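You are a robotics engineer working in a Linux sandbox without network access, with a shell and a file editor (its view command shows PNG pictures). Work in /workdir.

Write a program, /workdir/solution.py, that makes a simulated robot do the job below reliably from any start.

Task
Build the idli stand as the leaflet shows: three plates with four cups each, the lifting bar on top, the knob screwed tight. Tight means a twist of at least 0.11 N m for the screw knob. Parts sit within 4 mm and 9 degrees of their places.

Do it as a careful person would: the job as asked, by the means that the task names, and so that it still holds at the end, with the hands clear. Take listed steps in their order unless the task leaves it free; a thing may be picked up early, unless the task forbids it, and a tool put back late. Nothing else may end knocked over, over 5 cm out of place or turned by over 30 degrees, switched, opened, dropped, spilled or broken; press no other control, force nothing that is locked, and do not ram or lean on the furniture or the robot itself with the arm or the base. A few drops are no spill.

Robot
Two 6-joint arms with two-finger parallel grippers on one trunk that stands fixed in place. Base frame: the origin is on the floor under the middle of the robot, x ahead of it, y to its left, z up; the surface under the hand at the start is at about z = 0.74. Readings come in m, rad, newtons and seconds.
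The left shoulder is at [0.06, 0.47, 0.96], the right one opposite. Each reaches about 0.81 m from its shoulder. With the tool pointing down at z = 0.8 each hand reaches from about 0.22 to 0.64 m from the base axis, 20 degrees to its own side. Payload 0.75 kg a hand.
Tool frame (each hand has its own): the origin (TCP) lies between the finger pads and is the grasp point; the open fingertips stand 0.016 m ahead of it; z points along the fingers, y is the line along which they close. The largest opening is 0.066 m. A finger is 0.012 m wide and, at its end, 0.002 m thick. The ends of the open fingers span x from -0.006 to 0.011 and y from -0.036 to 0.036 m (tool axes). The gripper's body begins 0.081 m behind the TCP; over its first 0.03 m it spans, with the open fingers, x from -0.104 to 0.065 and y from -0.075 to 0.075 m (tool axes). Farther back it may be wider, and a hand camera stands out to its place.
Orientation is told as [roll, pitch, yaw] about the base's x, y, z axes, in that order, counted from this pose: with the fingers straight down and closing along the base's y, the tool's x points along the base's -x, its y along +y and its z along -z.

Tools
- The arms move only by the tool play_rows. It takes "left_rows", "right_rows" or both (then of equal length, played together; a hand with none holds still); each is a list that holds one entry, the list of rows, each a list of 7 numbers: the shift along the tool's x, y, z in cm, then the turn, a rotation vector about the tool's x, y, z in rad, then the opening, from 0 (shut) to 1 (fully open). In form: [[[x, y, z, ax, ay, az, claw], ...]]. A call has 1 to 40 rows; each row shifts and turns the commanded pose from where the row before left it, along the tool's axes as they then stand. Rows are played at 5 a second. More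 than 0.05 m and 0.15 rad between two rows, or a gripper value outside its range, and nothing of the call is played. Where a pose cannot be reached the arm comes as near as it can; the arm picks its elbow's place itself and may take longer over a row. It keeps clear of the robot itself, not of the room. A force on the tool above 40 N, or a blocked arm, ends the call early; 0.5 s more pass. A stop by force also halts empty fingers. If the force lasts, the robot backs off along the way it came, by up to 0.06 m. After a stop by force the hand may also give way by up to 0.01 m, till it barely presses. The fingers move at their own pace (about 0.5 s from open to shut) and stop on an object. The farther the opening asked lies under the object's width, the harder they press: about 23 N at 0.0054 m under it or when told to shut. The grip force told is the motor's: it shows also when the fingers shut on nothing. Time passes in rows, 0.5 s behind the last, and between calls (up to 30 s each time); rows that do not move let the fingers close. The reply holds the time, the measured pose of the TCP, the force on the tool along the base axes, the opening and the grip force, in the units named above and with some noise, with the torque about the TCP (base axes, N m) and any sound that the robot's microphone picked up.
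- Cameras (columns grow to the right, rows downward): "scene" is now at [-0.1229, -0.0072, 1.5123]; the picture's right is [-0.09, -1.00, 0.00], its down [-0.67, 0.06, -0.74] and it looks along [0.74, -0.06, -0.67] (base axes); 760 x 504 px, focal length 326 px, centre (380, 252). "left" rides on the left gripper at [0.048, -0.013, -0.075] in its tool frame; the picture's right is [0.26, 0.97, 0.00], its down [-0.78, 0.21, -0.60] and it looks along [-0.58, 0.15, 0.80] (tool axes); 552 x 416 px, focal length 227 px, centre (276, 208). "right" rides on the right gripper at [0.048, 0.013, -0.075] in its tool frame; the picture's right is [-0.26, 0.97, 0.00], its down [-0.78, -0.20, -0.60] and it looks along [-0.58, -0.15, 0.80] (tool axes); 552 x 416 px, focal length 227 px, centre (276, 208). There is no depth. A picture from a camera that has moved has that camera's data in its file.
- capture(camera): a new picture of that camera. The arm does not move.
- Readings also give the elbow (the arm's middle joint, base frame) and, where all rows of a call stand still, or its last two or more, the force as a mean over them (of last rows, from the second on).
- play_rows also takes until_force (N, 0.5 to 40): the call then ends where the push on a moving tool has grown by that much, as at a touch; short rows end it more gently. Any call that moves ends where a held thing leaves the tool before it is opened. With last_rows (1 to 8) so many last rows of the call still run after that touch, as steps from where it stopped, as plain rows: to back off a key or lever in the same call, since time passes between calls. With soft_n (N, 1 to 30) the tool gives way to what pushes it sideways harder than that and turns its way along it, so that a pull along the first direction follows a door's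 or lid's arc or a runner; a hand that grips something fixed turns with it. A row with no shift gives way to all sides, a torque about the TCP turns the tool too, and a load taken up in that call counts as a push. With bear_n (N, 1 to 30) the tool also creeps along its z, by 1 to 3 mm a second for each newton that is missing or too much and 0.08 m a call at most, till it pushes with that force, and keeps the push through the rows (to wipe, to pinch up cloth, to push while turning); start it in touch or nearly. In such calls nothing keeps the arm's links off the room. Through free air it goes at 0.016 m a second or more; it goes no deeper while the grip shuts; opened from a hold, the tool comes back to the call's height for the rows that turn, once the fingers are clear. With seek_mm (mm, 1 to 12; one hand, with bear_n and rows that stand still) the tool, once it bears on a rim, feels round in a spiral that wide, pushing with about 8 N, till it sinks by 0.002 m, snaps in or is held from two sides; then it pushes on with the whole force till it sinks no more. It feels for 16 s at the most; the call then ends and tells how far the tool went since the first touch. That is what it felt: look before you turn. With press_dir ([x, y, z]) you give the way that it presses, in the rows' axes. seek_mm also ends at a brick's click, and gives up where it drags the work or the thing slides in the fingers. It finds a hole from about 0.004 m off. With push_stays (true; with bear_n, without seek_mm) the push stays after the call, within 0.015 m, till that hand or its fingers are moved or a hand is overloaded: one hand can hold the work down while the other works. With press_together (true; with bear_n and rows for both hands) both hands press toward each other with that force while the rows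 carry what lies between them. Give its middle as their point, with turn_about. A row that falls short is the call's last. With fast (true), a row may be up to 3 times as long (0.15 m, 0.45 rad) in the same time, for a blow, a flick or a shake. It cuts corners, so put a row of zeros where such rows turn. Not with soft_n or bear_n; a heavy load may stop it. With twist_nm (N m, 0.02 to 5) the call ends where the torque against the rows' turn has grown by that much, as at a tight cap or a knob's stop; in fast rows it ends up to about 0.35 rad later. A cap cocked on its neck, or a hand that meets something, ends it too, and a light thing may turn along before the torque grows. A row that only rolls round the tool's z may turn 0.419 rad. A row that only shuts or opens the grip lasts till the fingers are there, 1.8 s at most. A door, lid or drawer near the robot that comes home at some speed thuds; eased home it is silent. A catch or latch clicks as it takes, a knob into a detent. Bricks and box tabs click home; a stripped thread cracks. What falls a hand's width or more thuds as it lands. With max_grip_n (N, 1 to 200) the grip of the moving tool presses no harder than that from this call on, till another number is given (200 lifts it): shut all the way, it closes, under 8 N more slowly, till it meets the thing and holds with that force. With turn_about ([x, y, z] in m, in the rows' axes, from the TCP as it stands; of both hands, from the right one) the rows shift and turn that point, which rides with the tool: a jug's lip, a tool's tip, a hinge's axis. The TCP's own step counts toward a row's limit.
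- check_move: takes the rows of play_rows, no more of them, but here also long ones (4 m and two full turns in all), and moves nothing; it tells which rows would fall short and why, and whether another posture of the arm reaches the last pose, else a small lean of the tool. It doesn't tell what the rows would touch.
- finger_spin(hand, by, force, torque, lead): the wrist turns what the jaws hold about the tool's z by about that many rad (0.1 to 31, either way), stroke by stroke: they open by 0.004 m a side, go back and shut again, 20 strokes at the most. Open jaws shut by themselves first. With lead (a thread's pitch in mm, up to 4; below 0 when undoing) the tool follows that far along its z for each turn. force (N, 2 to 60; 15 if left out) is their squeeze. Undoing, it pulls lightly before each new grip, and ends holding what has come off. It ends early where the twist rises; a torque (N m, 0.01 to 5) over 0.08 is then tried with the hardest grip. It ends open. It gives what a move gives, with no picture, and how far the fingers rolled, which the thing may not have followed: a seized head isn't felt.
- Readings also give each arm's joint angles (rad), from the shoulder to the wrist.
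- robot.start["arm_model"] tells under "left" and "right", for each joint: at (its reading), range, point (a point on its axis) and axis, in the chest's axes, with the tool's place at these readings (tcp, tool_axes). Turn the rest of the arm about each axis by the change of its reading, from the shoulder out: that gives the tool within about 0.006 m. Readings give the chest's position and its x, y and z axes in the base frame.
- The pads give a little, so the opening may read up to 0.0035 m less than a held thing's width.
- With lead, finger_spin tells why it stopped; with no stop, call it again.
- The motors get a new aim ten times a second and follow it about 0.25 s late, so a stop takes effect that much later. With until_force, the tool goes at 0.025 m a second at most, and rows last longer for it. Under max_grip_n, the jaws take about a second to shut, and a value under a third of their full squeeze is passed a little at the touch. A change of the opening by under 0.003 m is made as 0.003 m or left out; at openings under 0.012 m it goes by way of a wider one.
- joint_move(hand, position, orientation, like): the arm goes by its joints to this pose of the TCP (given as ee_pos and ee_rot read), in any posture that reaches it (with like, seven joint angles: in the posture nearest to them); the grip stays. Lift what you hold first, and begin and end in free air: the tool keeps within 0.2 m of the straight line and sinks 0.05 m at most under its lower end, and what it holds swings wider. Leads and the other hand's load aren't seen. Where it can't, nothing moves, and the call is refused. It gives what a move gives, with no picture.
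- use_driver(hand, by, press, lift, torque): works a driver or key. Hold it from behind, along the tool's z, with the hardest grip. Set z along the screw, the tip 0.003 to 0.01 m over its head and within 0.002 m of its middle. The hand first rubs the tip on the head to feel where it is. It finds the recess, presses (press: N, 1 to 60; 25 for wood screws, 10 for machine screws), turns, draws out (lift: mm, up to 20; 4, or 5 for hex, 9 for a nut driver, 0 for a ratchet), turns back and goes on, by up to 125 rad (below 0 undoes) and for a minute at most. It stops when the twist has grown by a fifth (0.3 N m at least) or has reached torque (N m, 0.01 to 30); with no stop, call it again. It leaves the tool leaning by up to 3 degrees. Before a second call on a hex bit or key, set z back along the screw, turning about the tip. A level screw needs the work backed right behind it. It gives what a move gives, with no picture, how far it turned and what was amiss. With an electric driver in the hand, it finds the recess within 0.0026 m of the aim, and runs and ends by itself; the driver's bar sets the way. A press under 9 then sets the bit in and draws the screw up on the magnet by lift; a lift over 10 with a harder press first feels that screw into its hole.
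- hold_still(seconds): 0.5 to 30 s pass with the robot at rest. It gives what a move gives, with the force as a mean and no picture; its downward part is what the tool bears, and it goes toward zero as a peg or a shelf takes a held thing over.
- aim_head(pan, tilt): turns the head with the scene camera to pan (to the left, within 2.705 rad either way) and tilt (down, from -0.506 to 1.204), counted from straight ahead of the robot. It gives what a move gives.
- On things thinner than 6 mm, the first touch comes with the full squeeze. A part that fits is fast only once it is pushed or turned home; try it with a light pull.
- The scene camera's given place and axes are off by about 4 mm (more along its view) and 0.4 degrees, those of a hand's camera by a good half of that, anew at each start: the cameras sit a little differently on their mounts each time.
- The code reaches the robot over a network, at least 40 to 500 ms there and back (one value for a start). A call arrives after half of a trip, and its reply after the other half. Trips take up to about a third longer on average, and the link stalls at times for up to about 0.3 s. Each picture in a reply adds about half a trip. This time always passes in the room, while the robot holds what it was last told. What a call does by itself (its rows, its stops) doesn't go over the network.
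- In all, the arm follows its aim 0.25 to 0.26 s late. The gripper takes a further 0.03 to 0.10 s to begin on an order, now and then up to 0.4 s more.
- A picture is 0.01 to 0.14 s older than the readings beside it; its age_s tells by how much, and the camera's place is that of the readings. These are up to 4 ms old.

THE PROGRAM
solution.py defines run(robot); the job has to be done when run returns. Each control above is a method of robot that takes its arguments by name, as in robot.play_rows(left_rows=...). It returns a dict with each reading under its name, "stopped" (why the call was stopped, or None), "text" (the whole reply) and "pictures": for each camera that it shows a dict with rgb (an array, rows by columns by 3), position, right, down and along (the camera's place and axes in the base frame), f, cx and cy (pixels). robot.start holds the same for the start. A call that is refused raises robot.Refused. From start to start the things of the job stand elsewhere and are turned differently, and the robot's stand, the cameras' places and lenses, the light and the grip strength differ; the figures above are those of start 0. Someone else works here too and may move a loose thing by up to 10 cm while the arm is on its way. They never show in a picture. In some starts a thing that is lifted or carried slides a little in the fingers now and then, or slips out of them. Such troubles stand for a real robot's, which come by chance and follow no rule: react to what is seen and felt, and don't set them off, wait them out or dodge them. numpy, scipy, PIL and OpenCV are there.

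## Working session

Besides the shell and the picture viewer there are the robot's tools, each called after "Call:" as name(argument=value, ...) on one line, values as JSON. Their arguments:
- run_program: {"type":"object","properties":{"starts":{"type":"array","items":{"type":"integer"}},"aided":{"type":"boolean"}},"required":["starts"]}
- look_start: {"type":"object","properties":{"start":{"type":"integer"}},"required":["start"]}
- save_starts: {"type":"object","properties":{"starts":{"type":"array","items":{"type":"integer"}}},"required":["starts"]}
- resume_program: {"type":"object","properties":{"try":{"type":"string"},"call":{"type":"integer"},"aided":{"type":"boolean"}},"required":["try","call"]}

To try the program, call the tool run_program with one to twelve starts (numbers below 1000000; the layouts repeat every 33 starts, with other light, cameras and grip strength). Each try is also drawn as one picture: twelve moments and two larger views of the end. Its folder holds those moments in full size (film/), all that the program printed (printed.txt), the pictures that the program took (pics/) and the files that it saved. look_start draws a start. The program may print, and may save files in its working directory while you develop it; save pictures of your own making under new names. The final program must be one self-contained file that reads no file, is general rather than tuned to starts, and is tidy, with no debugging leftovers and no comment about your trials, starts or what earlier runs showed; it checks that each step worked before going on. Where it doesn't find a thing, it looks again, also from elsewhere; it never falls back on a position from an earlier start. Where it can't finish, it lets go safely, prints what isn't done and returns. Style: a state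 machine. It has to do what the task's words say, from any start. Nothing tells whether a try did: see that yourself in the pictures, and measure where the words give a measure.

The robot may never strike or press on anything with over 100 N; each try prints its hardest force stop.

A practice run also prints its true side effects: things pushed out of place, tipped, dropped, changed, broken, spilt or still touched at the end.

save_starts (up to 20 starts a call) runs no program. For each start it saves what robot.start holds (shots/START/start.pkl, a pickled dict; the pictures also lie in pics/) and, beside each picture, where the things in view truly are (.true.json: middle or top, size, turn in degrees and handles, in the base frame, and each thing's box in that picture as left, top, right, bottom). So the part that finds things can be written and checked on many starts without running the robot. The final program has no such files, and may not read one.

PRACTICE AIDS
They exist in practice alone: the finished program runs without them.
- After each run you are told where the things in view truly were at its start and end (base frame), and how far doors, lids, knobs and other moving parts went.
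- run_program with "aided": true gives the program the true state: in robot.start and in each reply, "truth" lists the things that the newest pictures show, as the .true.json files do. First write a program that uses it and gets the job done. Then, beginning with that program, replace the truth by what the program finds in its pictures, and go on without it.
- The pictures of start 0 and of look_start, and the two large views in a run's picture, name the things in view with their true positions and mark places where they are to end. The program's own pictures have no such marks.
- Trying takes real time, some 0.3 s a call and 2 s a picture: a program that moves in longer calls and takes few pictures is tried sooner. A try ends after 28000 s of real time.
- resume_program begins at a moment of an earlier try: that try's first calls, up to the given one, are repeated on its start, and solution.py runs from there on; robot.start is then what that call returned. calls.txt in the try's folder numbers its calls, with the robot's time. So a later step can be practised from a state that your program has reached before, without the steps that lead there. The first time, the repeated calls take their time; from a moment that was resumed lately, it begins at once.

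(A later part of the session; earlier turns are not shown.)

```bash
cd /workdir && ls -la . dev tmp runs | head -120 && cat dev/kin.py && cat dev/ex.py
```

```text
.:
total 40
drwxr-xr-x  8 agent agent 4096 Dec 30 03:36 .
drwxr-xr-x 22 root  root  4096 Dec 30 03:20 ..
drwxr-xr-x  3 agent agent 4096 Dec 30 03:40 dev
drwxr-xr-x  2 agent agent 4096 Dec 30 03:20 pics
drwxr-xr-x 22 agent agent 4096 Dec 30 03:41 runs
drwxr-xr-x 34 agent agent 4096 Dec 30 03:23 shots
-rw-r--r--  1 agent agent 1973 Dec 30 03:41 solution.py
drwxr-xr-x  3 agent agent 4096 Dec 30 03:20 start0
drwxr-xr-x  2 agent agent 4096 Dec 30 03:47 tmp

dev:
total 40
drwxr-xr-x 3 agent agent 4096 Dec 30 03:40 .
drwxr-xr-x 8 agent agent 4096 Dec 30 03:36 ..
drwxr-xr-x 2 agent agent 4096 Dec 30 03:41 __pycache__
-rw-r--r-- 1 agent agent 2066 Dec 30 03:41 ex.py
-rw-r--r-- 1 agent agent 5317 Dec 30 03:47 fit0.py
-rw-r--r-- 1 agent agent 2123 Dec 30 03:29 kin.py
-rw-r--r-- 1 agent agent  704 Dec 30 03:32 mont.py
-rw-r--r-- 1 agent agent  982 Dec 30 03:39 plot.py
-rw-r--r-- 1 agent agent  896 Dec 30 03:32 zoom.py

runs:
total 88
drwxr-xr-x 22 agent agent 4096 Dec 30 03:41 .
drwxr-xr-x  8 agent agent 4096 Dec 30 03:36 ..
drwxr-xr-x  3 agent agent 4096 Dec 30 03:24 003_start11
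drwxr-xr-x  4 agent agent 4096 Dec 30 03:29 004_start11
drwxr-xr-x  4 agent agent 4096 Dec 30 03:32 005_start0
drwxr-xr-x  4 agent agent 4096 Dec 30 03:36 006_start0
drwxr-xr-x  4 agent agent 4096 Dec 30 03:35 006_start1
drwxr-xr-x  4 agent agent 4096 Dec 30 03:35 006_start10
drwxr-xr-x  4 agent agent 4096 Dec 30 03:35 006_start11
drwxr-xr-x  4 agent agent 4096 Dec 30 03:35 006_start2
drwxr-xr-x  4 agent agent 4096 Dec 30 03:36 006_start3
drwxr-xr-x  4 agent agent 4096 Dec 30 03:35 006_start4
drwxr-xr-x  4 agent agent 4096 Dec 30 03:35 006_start5
drwxr-xr-x  4 agent agent 4096 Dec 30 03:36 006_start6
drwxr-xr-x  4 agent agent 4096 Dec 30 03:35 006_start7
drwxr-xr-x  4 agent agent 4096 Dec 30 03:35 006_start8
drwxr-xr-x  4 agent agent 4096 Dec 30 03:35 006_start9
drwxr-xr-x  4 agent agent 4096 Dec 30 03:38 007_start19
drwxr-xr-x  4 agent agent 4096 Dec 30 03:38 007_start2
drwxr-xr-x  4 agent agent 4096 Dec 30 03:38 007_start7
drwxr-xr-x  4 agent agent 4096 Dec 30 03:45 008_start12
drwxr-xr-x  4 agent agent 4096 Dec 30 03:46 008_start23

tmp:
total 13220
drwxr-xr-x 2 agent agent    4096 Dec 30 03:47 .
drwxr-xr-x 8 agent agent    4096 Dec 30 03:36 ..
-rw-r--r-- 1 agent agent 1576594 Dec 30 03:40 a.png
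-rw-r--r-- 1 agent agent  559458 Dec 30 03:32 b.png
-rw-r--r-- 1 agent agent 1085274 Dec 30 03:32 c.png
-rw-r--r-- 1 agent agent     959 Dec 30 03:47 e1.py
-rw-r--r-- 1 agent agent    1733 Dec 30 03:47 e2.py
-rw-r--r-- 1 agent agent  108055 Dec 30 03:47 err.pkl
-rw-r--r-- 1 agent agent    1677 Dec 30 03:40 g1.py
-rw-r--r-- 1 agent agent    1800 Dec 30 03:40 g2.py
-rw-r--r-- 1 agent agent     658 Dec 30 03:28 kin0.py
-rw-r--r-- 1 agent agent 1752439 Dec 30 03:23 l.png
-rw-r--r-- 1 agent agent 2142944 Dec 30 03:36 m0.png
-rw-r--r-- 1 agent agent 3569991 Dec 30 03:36 m1.png
-rw-r--r-- 1 agent agent 2577225 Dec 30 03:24 r.png
-rw-r--r-- 1 agent agent    1254 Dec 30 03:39 servo.py
-rw-r--r-- 1 agent agent     877 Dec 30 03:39 servo2.py
-rw-r--r-- 1 agent agent  109684 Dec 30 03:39 servoD.pkl
-rw-r--r-- 1 agent agent     895 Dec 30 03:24 stat.py
import numpy as np
from scipy.spatial.transform import Rotation as Rot
R0=np.diag([-1.,1,-1])
def rx(a): c,s=np.cos(a),np.sin(a); return np.array([[1,0,0],[0,c,-s],[0,s,c]])
def ry(a): c,s=np.cos(a),np.sin(a); return np.array([[c,0,s],[0,1,0],[-s,0,c]])
def rz(a): c,s=np.cos(a),np.sin(a); return np.array([[c,-s,0],[s,c,0],[0,0,1]])
def from_rpy(r): return rz(r[2])@ry(r[1])@rx(r[0])@R0
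def to_rpy(R): return Rot.from_matrix(R@R0).as_euler('xyz')
def rotvec(R): return Rot.from_matrix(R).as_rotvec()
def expm(v): return Rot.from_rotvec(v).as_matrix()
def unit(v): v=np.asarray(v,float); return v/np.linalg.norm(v)
SH={'left':np.array([.06,.47,.96]),'right':np.array([.06,-.47,.96])}
SG={'left':-1,'right':1}
LO=np.array([-3.054,-1.815,.035,-3.054,-1.8326,-3.054]);HI=np.array([3.054,1.2217,3.1067,3.054,2.199,3.054])
EX=.05955
def q6(q): q=np.asarray(q,float); return np.delete(q,2)
def q7(q): return [float(x) for x in np.insert(q,2,0.)]
def fk(h,q,full=False):
    s=SG[h];R=rz(s*q[0])@ry(q[1]);e=SH[h]+R@[EX,0,.3]
    R=R@ry(q[2]);w=e+R@[0,0,.3];R=R@rz(s*q[3])@ry(q[4])@rz(s*q[5]);p=w+R[:,2]*.2
    return (p,R,e,w) if full else (p,R)
def ik(h,p,R):
    s=SG[h];w=np.asarray(p)-.2*R[:,2]-SH[h];L1=np.hypot(EX,.3);d=np.linalg.norm(w)
    c=(d*d-L1*L1-.09)/(2*L1*.3)
    if abs(c)>1: return []
    b=np.arccos(c);o=np.arctan2(EX,.3);a=np.arctan2(w[1],w[0])
    q2=np.arctan2(np.hypot(w[0],w[1]),w[2])-np.arctan2(.3*np.sin(b),L1+.3*np.cos(b))-o;q3=b+o
    M=(rz(a)@ry(q2+q3)).T@R;out=[]
    for sg in (1,-1):
        q5=sg*np.arccos(np.clip(M[2,2],-1,1));q4=np.arctan2(sg*M[1,2],sg*M[0,2]);q6_=np.arctan2(sg*M[2,1],-sg*M[2,0])
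        q=np.array([s*a,q2,q3,s*q4,q5,s*q6_])
        if (q>=LO).all() and (q<=HI).all(): out.append(q)
    return sorted(out,key=lambda q:abs(q[3]))
def tool(az,lean,roll=0.):
    """fingers lean from straight down toward heading az; roll about own z"""
    return rz(az)@ry(-lean)@R0@rz(roll)
CAM={'left':(np.array([.048,-.013,-.075]),np.array([[.26,.97,0],[-.78,.21,-.6],[-.58,.15,.8]]).T),
     'right':(np.array([.048,.013,-.075]),np.array([[-.26,.97,0],[-.78,-.2,-.6],[-.58,-.15,.8]]).T)}
import pickle,numpy as np
from kin import *
np.set_printoptions(precision=4,suppress=True,linewidth=200)
class Ex:
    def __init__(s,robot):
        s.r=robot;s.last=robot.start;s.log=[]
    def pose(s,h): return np.array(s.last[h+'_ee_pos']),from_rpy(s.last[h+'_ee_rot'])
    def q(s,h): return q6(s.last[h+'_joint angles'])
    def show(s,h,tag=''):
        r=s.last;print(tag,h,r['clock'],r[h+'_ee_pos'],r[h+'_ee_rot'],'F',r[h+'_ft_force'],'T',r[h+'_wrist_torque'],'gap',r[h+'_finger_gap'],r[h+'_grip_force'],r['stopped'])
    def jm(s,h,p,R,like=None):
        q=ik(h,p,R)
        if not q: print('no ik',p);return
        if like is not None: q.sort(key=lambda x:np.abs(x-like).sum())
        try: s.last=s.r.joint_move(hand=h,position=[float(x) for x in p],orientation=[float(x) for x in to_rpy(R)],like=q7(q[0]))
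        except Exception as e: print('refused',p,e,q);return
        s.show(h,'JM %s'%np.round(p,3));return s.last
    def rows(s,h,rows,**k):
        s.last=s.r.play_rows(**{h+'_rows':[[[float(x) for x in r] for r in rows]]},**k);s.show(h,'ROWS');return s.last
    def cap(s,c,tag=''):
        r=s.r.capture(camera=c);p=r['pictures'][c];s.log.append(dict(cam=c,tag=tag,pic=p,truth=r.get('truth'),read={k:v for k,v in s.last.items() if k not in('pictures','truth','text','arm_model')}));return p
    def look(s,h,target,az,lean,dist,tag='',roll=0):
        R=tool(az,lean,roll);cp,cR=CAM[h];d=-cp+np.array([0,0,.0]);al=R@unit(cR[:,2]+unit(d))
        p=np.array(target)-dist*al-R@cp
        if s.jm(h,p,R): s.cap(h,tag)
    def save(s): pickle.dump(s.log,open('log.pkl','wb'))
def glide(e,h,cmd,p1,R1,claw=1.,step=.03,turn=.12,**k):
    """straight rows from the commanded pose cmd[h]; eased"""
    p0,Ra=cmd[h];rv=rotvec(Ra.T@R1);n=int(max(np.linalg.norm(p1-p0)/step,np.linalg.norm(rv)/turn))+1
    s=np.r_[0,np.arange(1,n+1)/n];s=np.r_[s[:-1],1-.3/n,1];rows=[]
    for a,b in zip(s,s[1:]): rows.append([*(100*(Ra@expm(rv*a)).T@(p1-p0)*(b-a)),*(rv*(b-a)),claw])
    for i in range(0,len(rows),40): e.rows(h,rows[i:i+40],**k)
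    cmd[h]=(p1,R1)
```

```bash
cd /workdir && cat dev/fit0.py && cat tmp/g1.py && cat tmp/e2.py && cat solution.py && cat dev/zoom.py dev/mont.py
```

```text
import numpy as np,cv2,pickle
from kin import *
from scipy.optimize import least_squares
np.set_printoptions(precision=4,suppress=True,linewidth=200)
class V:
    def __init__(s,p):
        s.rgb=np.ascontiguousarray(p['rgb']);s.c=np.array(p['position']);M=np.array([p['right'],p['down'],p['along']]).T;u,_,v=np.linalg.svd(M);s.R=u@v
        s.f=p['f'];s.k=np.array([p['cx']-.5,p['cy']-.5]);s.im=cv2.GaussianBlur(s.rgb.astype(np.float32),(0,0),.6);s.ok=np.ones(s.rgb.shape[:2],np.uint8)
    def proj(s,P,pose=None):
        c,R=pose or (s.c,s.R);X=(P-c)@R;return X[...,:2]/X[...,2:]*s.f+s.k
    def ray(s,uv): return s.R@np.r_[(np.array(uv)-s.k)/s.f,1]
    def hit(s,uv,z): d=s.ray(uv);return s.c+d*(z-s.c[2])/d[2]
def samp(im,uv): return cv2.remap(im,uv[...,0].astype(np.float32),uv[...,1].astype(np.float32),cv2.INTER_LINEAR)
def circle(c,r,n,a0=0,a1=2*np.pi):
    a=a0+(np.arange(n)+.5)/n*(a1-a0);d=np.c_[np.cos(a),np.sin(a),0*a];return c+r*d,np.c_[-d[:,1],d[:,0],0*a]
def seg(a,b,n):
    a=np.array(a,float);b=np.array(b,float);t=(np.arange(n)[:,None]+.5)/n;return a+t*(b-a),np.tile(unit(b-a),(n,1))
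def cat(l): return np.concatenate([x[0] for x in l]),np.concatenate([x[1] for x in l])
def edges(v,uv,n,rng):
    o=np.arange(-rng-1,rng+1.01,.5);pts=uv[:,None]+o[None,:,None]*n[:,None];pr=samp(v.im,pts)
    g=np.linalg.norm(pr[:,2:]-pr[:,:-2],axis=2);o=o[1:-1]
    pk=(g[:,1:-1]>g[:,:-2])&(g[:,1:-1]>=g[:,2:]);sc=np.where(pk,np.minimum(g[:,1:-1],25)*np.exp(-.5*(o[1:-1]/rng)**2*2),0);k=sc.argmax(1)+1;i=np.arange(len(k))
    a,b,c=g[i,k-1],g[i,k],g[i,k+1];d=o[k]+.25*(a-c)/np.minimum(a-2*b+c,-1e-6)
    w=np.clip((b-3)/8,0,1)*(sc.max(1)>0)*samp(v.ok,pts).min(1);return np.clip(d,-rng,rng),w
def fit(v,model,x0,sig,ranges=(8,5,3,2,1.5,1.5)):
    """model(x)-> uv of points, uv of points moved along tangent, weights"""
    x=np.array(x0,float);sig=np.array(sig,float)
    for rng in ranges:
        uv,uv2,w0=model(x);t=uv2-uv;t/=np.linalg.norm(t,axis=1)[:,None];n=np.c_[t[:,1],-t[:,0]]
        d,w=edges(v,uv,n,rng);w=w*w0;tg=uv+d[:,None]*n
        for it in range(4):
            uv=model(x)[0];r=((tg-uv)*n).sum(1)
            J=np.array([((model(x+np.eye(len(x))[i]*sig[i]*1e-3)[0]-uv)*n).sum(1)*1e3 for i in range(len(x))]).T
            ww=w/(1+(r/(.3*rng))**2)**2/.5**2
            H=J.T@(J*ww[:,None])+np.eye(len(x));x=x+sig*np.linalg.solve(H,J.T@(ww*r)-(x-x0)/sig)
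    return x,sig*np.sqrt(np.diag(np.linalg.inv(H))),(w*(abs(r)<.8)).sum()/max((w0*samp(v.ok,uv[None])[0]).sum(),1),np.sqrt((ww*r*r).sum()/ww.sum())
def draw(v,uvs,sc=3,box=None):
    im=cv2.resize(v.rgb[:,:,::-1],None,fx=sc,fy=sc,interpolation=cv2.INTER_CUBIC)
    for uv,c in zip(uvs,[(0,0,255),(255,0,255),(0,255,255),(255,255,0)]):
        for p in uv:
            if abs(p).max()<5000: cv2.circle(im,tuple(int(round(x)) for x in (p+.5)*sc-.5),1,c,-1)
    if box is None: a=np.clip(uvs[0].min(0)-12,0,None);b=uvs[0].max(0)+12;box=[*a,*b]
    b=[int(x*sc) for x in box];im=im[b[1]:b[3],b[0]:b[2]]
    return im[::-1,::-1] if v.rgb.shape[0]==416 else im
def tile(ims,out,W=1600):
    rows=[[]];x=0
    for m in ims:
        if x+m.shape[1]>W and rows[-1]: rows.append([]);x=0
        rows[-1].append(m);x+=m.shape[1]
    W=max(sum(m.shape[1] for m in r) for r in rows);O=np.zeros((sum(max(m.shape[0] for m in r) for r in rows),W,3),np.uint8);y=0
    for r in rows:
        x=0
        for m in r: O[y:y+m.shape[0],x:x+m.shape[1]]=m;x+=m.shape[1]
        y+=max(m.shape[0] for m in r)
    cv2.imwrite(out,O)
def nofingers(v):
    d=(v.im.max(2)<75)&(np.ptp(v.im,axis=2)<16);n,l=cv2.connectedComponents(cv2.morphologyEx(d.astype(np.uint8),cv2.MORPH_OPEN,np.ones((5,5))))
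    m=np.isin(l,[x for x in np.unique(l[-1]) if x]);v.ok=1-cv2.dilate(m.astype(np.uint8),np.ones((7,7)))
def orient(v,blur):
    gx=cv2.Sobel(v.im,-1,1,0)/8;gy=cv2.Sobel(v.im,-1,0,1)/8
    J=np.dstack([(gx*gx).sum(2),(gy*gy).sum(2),(gx*gy).sum(2)]);J=cv2.GaussianBlur(J,(0,0),.7);t=J[...,0]+J[...,1]+4.**2
    O=np.dstack([(J[...,0]-J[...,1])/t,2*J[...,2]/t])*v.ok[...,None];return cv2.GaussianBlur(O.astype(np.float32),(0,0),blur)
def plate_pts(cam):
    l=[circle(np.zeros(3),.076,70)]+[circle(.048*np.array([np.cos(a),np.sin(a),0]),.0205,28) for a in np.pi/4+np.arange(4)*np.pi/2]
    P,T=cat(l);t=np.clip((.047-P[:,2])/(cam[2]-P[:,2]),0,1);D=cam[:2]-P[:,:2];s=np.clip(-(P[:,:2]*D).sum(1)/(D*D).sum(1),0,t);k=np.linalg.norm(P[:,:2]+s[:,None]*D,axis=1)>.013
    c=[rz(j*np.pi/2)@[.0053,.0053,.047] for j in range(5)]
    return cat([(P[k],T[k])]+[seg(c[j],c[j+1],3) for j in range(4)])
def campose(v,tcp,P,T,rng):
    O=orient(v,2.)
    def pose(x): E=expm(x[3:6]);return tcp+x[:3]+E@(v.c-tcp),E@v.R
    k=((P-v.c)@v.R[:,2]>.05);P=P[k];T=T[k]
    def model(x): p=pose(x);return v.proj(P,p),v.proj(P+1e-4*T,p),np.ones(len(P))
    uv,u2,_=model(np.zeros(6));t=u2-uv;a=2*np.arctan2(t[:,0],-t[:,1]);cs=np.c_[np.cos(a),np.sin(a)]
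    sig=np.array([.004]*3+[.04]*3);m=np.zeros(6);C=np.diag(sig**2)
    J=np.array([(model(np.eye(6)[i]*1e-4)[0]-uv)*1e4 for i in range(6)])
    for it in range(6):
        X=rng.multivariate_normal(m,C,1500 if it==0 else 400);U=uv+np.tensordot(X,J,1);s=(samp(O,U)*cs).sum((1,2));b=X[np.argsort(-s)[:15]];m=b[:6].mean(0);C=np.cov(b.T)+np.diag(sig**2)*.01
    x,s,q,rms=fit(v,model,m,sig*2,(4,3,2,1.5,1.5));return x,s,q,rms,pose(x),model(x)[0]
import sys;sys.path.insert(0,'dev')
from fit0 import *
L=pickle.load(open('runs/005_start0/log.pkl','rb'));ims=[]
def cyl(cam,r,z0,z1,n,r1=None):
    r1=r if r1 is None else r1;out=[]
    d=np.hypot(*cam[:2]);a=np.arctan2(cam[1],cam[0]);b=np.arccos(np.clip((r+(r1-r)*(cam[2]-z0)/(z1-z0))/d,-1,1))
    for s in(1,-1):
        u=np.array([np.cos(a+s*b),np.sin(a+s*b),0]);out.append(seg(u*r+[0,0,z0],u*r1+[0,0,z1],n))
    return out,a,b
if __name__=='__main__':
  for i in (0,1,3,4):
    v=V(L[i]['pic']);nofingers(v);C=np.array([.573,.154,.751])
    def model(x,stage=1):
        R=expm(x[3:6])@rz(np.radians(-79));rh,r,hs,sq,rs,th,ya=x[6:13];cam=(v.c-C-x[:3])@R
        l=[circle(np.zeros(3),.076,90)]+[circle(rh*np.array([np.cos(a),np.sin(a),0]),r,40) for a in np.pi/4+np.arange(4)*np.pi/2]
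        P,T=cat(l);t=np.clip((hs-P[:,2])/(cam[2]-P[:,2]),0,1);D=cam[:2]-P[:,:2];s=np.clip(-(P[:,:2]*D).sum(1)/(D*D).sum(1),0,t);w=1.*(np.linalg.norm(P[:,:2]+s[:,None]*D,axis=1)>.013)
        if stage:
            sl,a,b=cyl(cam,rs,.004,hs-.004,12);c=[rz(ya+k*np.pi/2)@[sq,sq,hs] for k in range(5)]
            P2,T2=cat(sl+[seg(c[k],c[k+1],8) for k in range(4)]+[circle(np.zeros(3),rs,10,a-1,a+1)]);P=np.r_[P,P2];T=np.r_[T,T2];w=np.r_[w,np.ones(len(P2))]
        P=C+x[:3]+P@R.T;T=T@R.T
        return v.proj(P),v.proj(P+T*1e-4),w
    x0=np.array([0,0,0,0,0,0,.048,.0195,.048,.005,.0105,.002,0]);sig=[.01]*3+[.05]*3+[.002,.002,.002,.001,.001,.001,.05]
    x,s,q,rms=fit(v,lambda x:model(x,0),x0,sig,(10,8,5,3,2,1.5))
    x,s,q,rms=fit(v,model,x,sig,(3,3,2,1.5));print(x[:3]*1e3,np.degrees(x[3:6]),x[6:12]*1e3,x[12],q,rms)
    ims.append(draw(v,[model(x)[0]],3))
  tile(ims,'tmp/a.png')
import sys;sys.path[:0]=['dev','tmp']
from fit0 import *
OUT=pickle.load(open('tmp/err.pkl','rb'))
def jac(h,q):
    p,R=fk(h,q);Jp=[];Jr=[]
    for j in range(6):
        p2,R2=fk(h,q+np.eye(6)[j]*1e-5);Jp.append((p2-p)*1e5);Jr.append(rotvec(R2@R.T)*1e5)
    return np.array(Jp).T,np.array(Jr).T
def grav(h,q):
    def U(q): p,R,e,w=fk(h,q,True);return 9.81*(1.0*(SH[h][2]+e[2])/2+.9*(e[2]+w[2])/2+.9*(w+R[:,2]*.09)[2])
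    return np.array([-(U(q+np.eye(6)[j]*1e-5)-U(q))*1e5 for j in range(6)])
def reg(A,y,name,sc):
    A=np.concatenate(A);y=np.concatenate(y);c=np.linalg.solve(A.T@A+1e-5*np.eye(A.shape[1]),A.T@y);r=y-A@c;print('   ',name,'rms %.2f max %.2f'%(r.std()*sc,abs(r).max()*sc),np.round(c*sc,1));return c
if __name__=='__main__':
  for st,out in OUT.items():
    for h in('left','right'):
        D=[d for d in out if d['h']==h and d['q']>.85 and d['s'][3:].max()<.005];print(st,h,len(D))
        for d in D: d['Jp'],d['Jr']=jac(h,d['Q']);d['g']=grav(h,d['Q'])
        yr=[d['x'][3:] for d in D];yp=[d['x'][:3] for d in D]
        reg([np.eye(3) for d in D],yr,'rot const',57.3)
        reg([d['Jr'] for d in D],yr,'rot off',57.3)
        reg([np.c_[d['Jr'],(d['Jr']*d['g'])[:,1:5]] for d in D],yr,'rot off+g',57.3)
        reg([np.c_[d['Jr'],(d['Jr']*d['g'])[:,1:5],(d['Jr']*np.tanh(d['g']/.05))[:,3:5]] for d in D],yr,'rot off+g+play',57.3)
        reg([np.c_[d['Jr'],(d['Jr']*d['g'])[:,1:5],d['Jr']*d['Q']] for d in D],yr,'rot off+g+gain',57.3)
        reg([np.c_[np.eye(3),d['R']] for d in D],yp,'pos const+mount',1e3)
        reg([np.c_[d['Jp'][:,:5],d['R']] for d in D],yp,'pos off+mount',1e3)
        reg([np.c_[d['Jp'][:,:5],d['R'],(d['Jp']*d['g'])[:,1:5],np.eye(3)] for d in D],yp,'pos off+mount+g+const',1e3)
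import sys,os,pickle,time
sys.path.insert(0,'/workdir/dev')
from ex import *
def run(robot):
    e=Ex(robot);e.show=lambda *a:None
    e.rows('left',[[1,0,-3,0,0,0,1]]*3)
    rng=np.random.default_rng(int(robot.start['right_ee_pos'][0]*1e4))
    e.jm('left',[.27,.45,1.08],tool(0,0));e.jm('right',[.27,-.45,1.08],tool(0,0))
    e.last=robot.aim_head(pan=0.,tilt=.85);e.cap('scene')
    T=robot.start['truth'];PL=[np.array(t['centre']) for t in T if t['name']=='idli plate'];S=[np.array(t['centre']) for t in T if t['name']=='idli stand'][0]
    for h,s in(('left',1),('right',-1)):
        cp,cR=CAM[h]
        for k in range(45):
            flip=k>=27
            while True:
                if k%3==0:
                    p=np.array([rng.uniform(.28,.64),rng.uniform(.1,.45) if s>0 else rng.uniform(-.25,.12),rng.uniform(.9,1.03)]);az=np.arctan2(*(p-SH[h])[1::-1])
                    R=tool(az+rng.uniform(-1,1),rng.uniform(-.3,.8),rng.uniform(-.3,.3)+np.pi*flip)
                else: p=p0+rng.normal(0,.012,3);R=Rp@expm(rng.normal(0,.05,3))
                q=ik(h,p,R)
                if k%3: q.sort(key=lambda x:abs(x-q0).sum())
                if not(q and q[0][2]>.4 and .3<abs(q[0][4])<2.05 and p[2]>.89): continue
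                if np.hypot(*(p-S)[:2])<.2 and p[2]<1.0: continue
                if k%3: break
                X=np.array([(c-p-R@cp)@R@cR for c in PL]);uv=X[:,:2]/X[:,2:]*227
                if ((X[:,2]>0)&(X[:,2]<.42)&(abs(uv[:,0])<120)&(uv[:,1]>-150)&(uv[:,1]<-10)).any(): break
            if k%3==0:
                if k: glide(e,h,cmd,np.r_[cmd[h][0][:2],1.06] if ik(h,np.r_[cmd[h][0][:2],1.06],cmd[h][1]) else cmd[h][0],cmd[h][1])
                pp=np.r_[p[:2],1.06] if ik(h,np.r_[p[:2],1.06],R) else p
                if not e.jm(h,pp,R,like=q[0]): break
                cmd={h:(pp,R)};p0,Rp,q0=p,R,q[0]
            glide(e,h,cmd,p,R);e.last=robot.hold_still(seconds=.5);e.cap(h,k)
        e.jm(h,[.27,.45*s,1.08],tool(0,0))
    e.save()
import sys
from PIL import Image,ImageDraw
# zoom.py out scale file x0 y0 x1 y1 [file ...]  (coordinates in the picture turned by 180 for hand cameras)
out=sys.argv[1];sc=int(sys.argv[2]);a=sys.argv[3:];ims=[]
for i in range(0,len(a),5):
    m=Image.open(a[i]).convert('RGB')
    if m.size==(552,416): m=m.rotate(180)
    b=[int(x) for x in a[i+1:i+5]];m=m.crop(b);m=m.resize((m.width*sc,m.height*sc),Image.BICUBIC);d=ImageDraw.Draw(m)
    for x in range((b[0]+9)//10*10,b[2],10): d.line([((x-b[0]+.5)*sc,0),((x-b[0]+.5)*sc,6)],fill=(255,0,0)); d.text(((x-b[0])*sc,8),str(x),fill=(255,0,0))
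    for y in range((b[1]+9)//10*10,b[3],10): d.line([(0,(y-b[1]+.5)*sc),(6,(y-b[1]+.5)*sc)],fill=(255,0,0)); d.text((8,(y-b[1])*sc),str(y),fill=(255,0,0))
    ims.append(m)
W=Image.new('RGB',(sum(m.width for m in ims),max(m.height for m in ims)));x=0
for m in ims: W.paste(m,(x,0));x+=m.width
W.save(out)
import sys
from PIL import Image,ImageDraw
def mont(files,out,cols=3,scale=1.,rot=True):
    ims=[]
    for f in files:
        m=Image.open(f).convert('RGB')
        if rot and 'scene' not in f and m.size==(552,416): m=m.rotate(180)
        if scale!=1: m=m.resize((int(m.width*scale),int(m.height*scale)),Image.LANCZOS)
        ImageDraw.Draw(m).text((3,3),f.split('/')[-1],fill=(255,255,0));ims.append(m)
    w=max(m.width for m in ims);h=max(m.height for m in ims)
    W=Image.new('RGB',(w*cols,h*((len(ims)+cols-1)//cols)))
    for i,m in enumerate(ims): W.paste(m,((i%cols)*w,(i//cols)*h))
    W.save(out)
if __name__=='__main__': mont(sys.argv[4:],sys.argv[1],int(sys.argv[2]),float(sys.argv[3]))
```

View /workdir/start0/pics/000_scene.png

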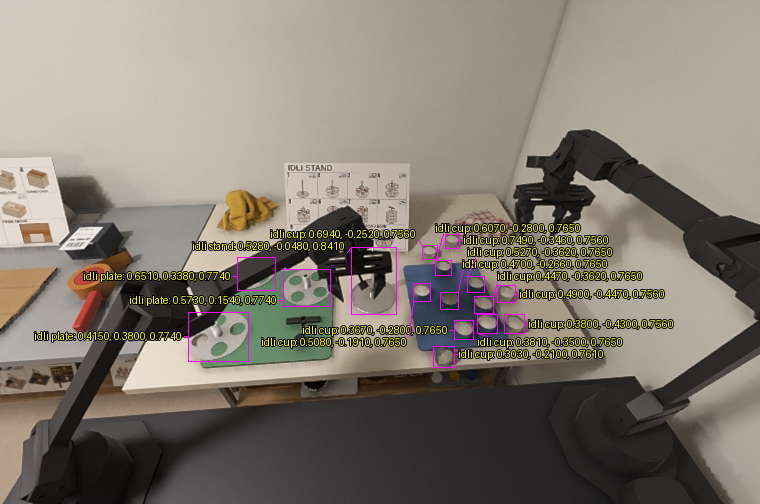

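```bash
cd /workdir && ls runs/005_start0/pics/*.png | wc -l && python dev/mont.py tmp/a.png 3 1 $(ls runs/005_start0/pics/*.png | grep -v 000_ | head -18 | tail -15) && python -c "
import pickle
L=pickle.load(open('runs/005_start0/log.pkl','rb'))
for i,l in enumerate(L): print(i,l['cam'],l['tag'],l['pic']['position'])
for t in L[0]['truth']: print(t)
"; ls runs/005_start0/pics/*.png; ls start0/pics pics; cat shots/0/pics/000_scene.true.json | head -c 1800
```

```text
27
0 left plate [0.4185 0.204  0.8885]
1 left plate [0.4812 0.1772 0.8945]
2 left plate [0.4283 0.2087 0.8073]
3 left bar [0.3581 0.1867 0.8642]
4 left bar [0.409  0.1488 0.9043]
5 left bar [0.3211 0.2092 0.8012]
6 left knob [0.2719 0.2095 0.8426]
7 left knob [0.2556 0.2168 0.8052]
8 left stand [0.3509 0.0905 0.8501]
9 left stand [0.3802 0.0651 0.7766]
10 left stand [0.3888 0.0591 0.8931]
11 left stand [0.4258 0.0293 0.9208]
12 left stand [0.429  0.0241 0.9722]
13 right cup [ 0.2979 -0.3293  0.8876]
14 right cup [ 0.3498 -0.3288  0.9079]
15 right cup [ 0.2473 -0.33    0.8266]
16 right cup [ 0.343  -0.4245  0.7948]
17 right tip [ 0.3229 -0.3496  0.8131]
18 right tip [ 0.2633 -0.2113  0.9131]
19 right tip [ 0.2809 -0.3354  0.8527]
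20 left grip [0.3365 0.2089 1.0203]
21 scene grip [-0.1229 -0.0072  1.5123]
22 left grip [0.3364 0.2094 1.0193]
23 scene grip [-0.1229 -0.0072  1.5123]
{'name': 'idli stand', 'centre': [0.528, -0.048, 0.841], 'size': [0.14, 0.14, 0.202], 'yaw': 83.0, 'tilt': 0, 'foot_top_z': [0.74, 0.942]}
{'name': 'idli plate', 'centre': [0.651, 0.338, 0.774], 'size': [0.152, 0.152, 0.05], 'yaw': -86.0, 'tilt': 0, 'foot_top_z': [0.749, 0.799]}
{'name': 'idli cup', 'centre': [0.303, -0.21, 0.761], 'size': [0.049, 0.049, 0.032], 'yaw': 62.0, 'tilt': 63, 'foot_top_z': [0.724, 0.799]}
{'name': 'idli cup', 'centre': [0.367, -0.28, 0.765], 'size': [0.049, 0.049, 0.032], 'yaw': -90.0, 'tilt': 0, 'foot_top_z': [0.749, 0.781]}
{'name': 'idli cup', 'centre': [0.381, -0.35, 0.765], 'size': [0.049, 0.049, 0.032], 'yaw': 8.0, 'tilt': 0, 'foot_top_z': [0.749, 0.781]}
{'name': 'idli cup', 'centre': [0.508, -0.191, 0.765], 'size': [0.049, 0.049, 0.032], 'yaw': -23.0, 'tilt': 0, 'foot_top_z': [0.749, 0.781]}
{'name': 'idli plate', 'centre': [0.573, 0.154, 0.774], 'size': [0.152, 0.152, 0.05], 'yaw': -79.0, 'tilt': 0, 'foot_top_z': [0.749, 0.799]}
{'name': 'idli cup', 'centre': [0.49, -0.447, 0.756], 'size': [0.049, 0.049, 0.032], 'yaw': -16.0, 'tilt': 0, 'foot_top_z': [0.74, 0.772]}
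{'name': 'idli cup', 'centre': [0.447, -0.362, 0.765], 'size': [0.049, 0.049, 0.032], 'yaw': -90.0, 'tilt': 0, 'foot_top_z': [0.749, 0.781]}
{'name': 'idli cup', 'centre': [0.47, -0.266, 0.765], 'size': [0.049, 0.049, 0.032], 'yaw': 169.0, 'tilt': 0, 'foot_top_z': [0.749, 0.781]}
{'name': 'idli cup', 'centre': [0.38, -0.43, 0.756], 'size': [0.049, 0.049, 0.032], 'yaw': -177.0, 'tilt': 0, 'foot_top_z': [0.74, 0.772]}
{'name': 'idli plate', 'centre': [0.415, 0.38, 0.774], 'size': [0.152, 0.152, 0.05], 'yaw': -119.0, 'tilt': 0, 'foot_top_z': [0.749, 0.799]}
{'name': 'idli cup', 'centre': [0.527, -0.362, 0.765], 'size': [0.049, 0.049, 0.032], 'yaw': -90.0, 'tilt': 0, 'foot_top_z': [0.749, 0.781]}
{'name': 'idli cup', 'centre': [0.694, -0.252, 0.756], 'size': [0.049, 0.049, 0.032], 'yaw': 81.0, 'tilt': 0, 'foot_top_z': [0.74, 0.772]}
{'name': 'idli cup', 'centre': [0.607, -0.28, 0.765], 'size': [0.049, 0.049, 0.032], 'yaw': -90.0, 'tilt': 0, 'foot_top_z': [0.749, 0.781]}
{'name': 'idli cup', 'centre': [0.749, -0.346, 0.756], 'size': [0.049, 0.049, 0.032], 'yaw': -20.0, 'tilt': 0, 'foot_top_z': [0.74, 0.772]}
runs/005_start0/pics/000_left.png
runs/005_start0/pics/000_right.png
runs/005_start0/pics/000_scene.png
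runs/005_start0/pics/016_left.png
runs/005_start0/pics/019_left.png
runs/005_start0/pics/021_left.png
runs/005_start0/pics/024_left.png
runs/005_start0/pics/026_left.png
runs/005_start0/pics/029_left.png
runs/005_start0/pics/031_left.png
runs/005_start0/pics/034_left.png
runs/005_start0/pics/037_left.png
runs/005_start0/pics/040_left.png
runs/005_start0/pics/042_left.png
runs/005_start0/pics/044_left.png
runs/005_start0/pics/047_left.png
runs/005_start0/pics/050_right.png
runs/005_start0/pics/053_right.png
runs/005_start0/pics/055_right.png
runs/005_start0/pics/058_right.png
runs/005_start0/pics/060_right.png
runs/005_start0/pics/063_right.png
runs/005_start0/pics/066_right.png
runs/005_start0/pics/071_left.png
runs/005_start0/pics/072_scene.png
runs/005_start0/pics/074_left.png
runs/005_start0/pics/075_scene.png
pics:

start0/pics:
000_left.json
000_left.png
000_right.json
000_right.png
000_scene.json
000_scene.png
{"time_s": 0.0, "things": [{"name": "idli stand", "centre": [0.528, -0.048, 0.841], "size": [0.14, 0.14, 0.202], "yaw": 83.0, "tilt": 0, "foot_top_z": [0.74, 0.942], "box": [351, 247, 396, 314]}, {"name": "idli plate", "centre": [0.651, 0.338, 0.774], "size": [0.152, 0.152, 0.05], "yaw": -86.0, "tilt": 0, "foot_top_z": [0.749, 0.799], "box": [237, 257, 275, 290]}, {"name": "idli cup", "centre": [0.303, -0.21, 0.761], "size": [0.049, 0.049, 0.032], "yaw": 62.0, "tilt": 63, "foot_top_z": [0.724, 0.799], "box": [433, 346, 454, 367]}, {"name": "idli cup", "centre": [0.367, -0.28, 0.765], "size": [0.049, 0.049, 0.032], "yaw": -90.0, "tilt": 0, "foot_top_z": [0.749, 0.781], "box": [454, 320, 473, 339]}, {"name": "idli cup", "centre": [0.381, -0.35, 0.765], "size": [0.049, 0.049, 0.032], "yaw": 8.0, "tilt": 0, "foot_top_z": [0.749, 0.781], "box": [477, 314, 497, 333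]}, {"name": "idli cup", "centre": [0.508, -0.191, 0.765], "size": [0.049, 0.049, 0.032], "yaw": -23.0, "tilt": 0, "foot_top_z": [0.749, 0.781], "box": [413, 283, 430, 301]}, {"name": "idli plate", "centre": [0.573, 0.154, 0.774], "size": [0.152, 0.152, 0.05], "yaw": -79.0, "tilt": 0, "foot_top_z": [0.749, 0.799], "box": [283, 269, 330, 306]}, {"name": "idli cup", "centre": [0.49, -0.447, 0.756], "size": [0.049, 0.049, 0.032], "yaw": -16.0, "tilt": 0, "foot_top_z": [0.74, 0.772], "box": [497, 285, 515, 302]}, {"name": "idli cup", "centre": [0.447, -0.362, 0.765], "size": [0.049, 0.049, 0.032], "yaw": -90.0, "tilt": 0, "foot_top_z": [0.749, 0.781], "box": [474, 296, 493, 313]}, {"name": "idli cup", "centre": [0.47, -0.266, 0.765], "size": [0.049, 0.049, 0.032], "yaw": 169.0, "tilt": 0, "foot_top_z": [0.749, 0.781], "box": [440, 292, 458, 309]}, {"name": "idli cup", "centre": [0.38, -0.43, 0.756], "size": [0.049, 0.04
```

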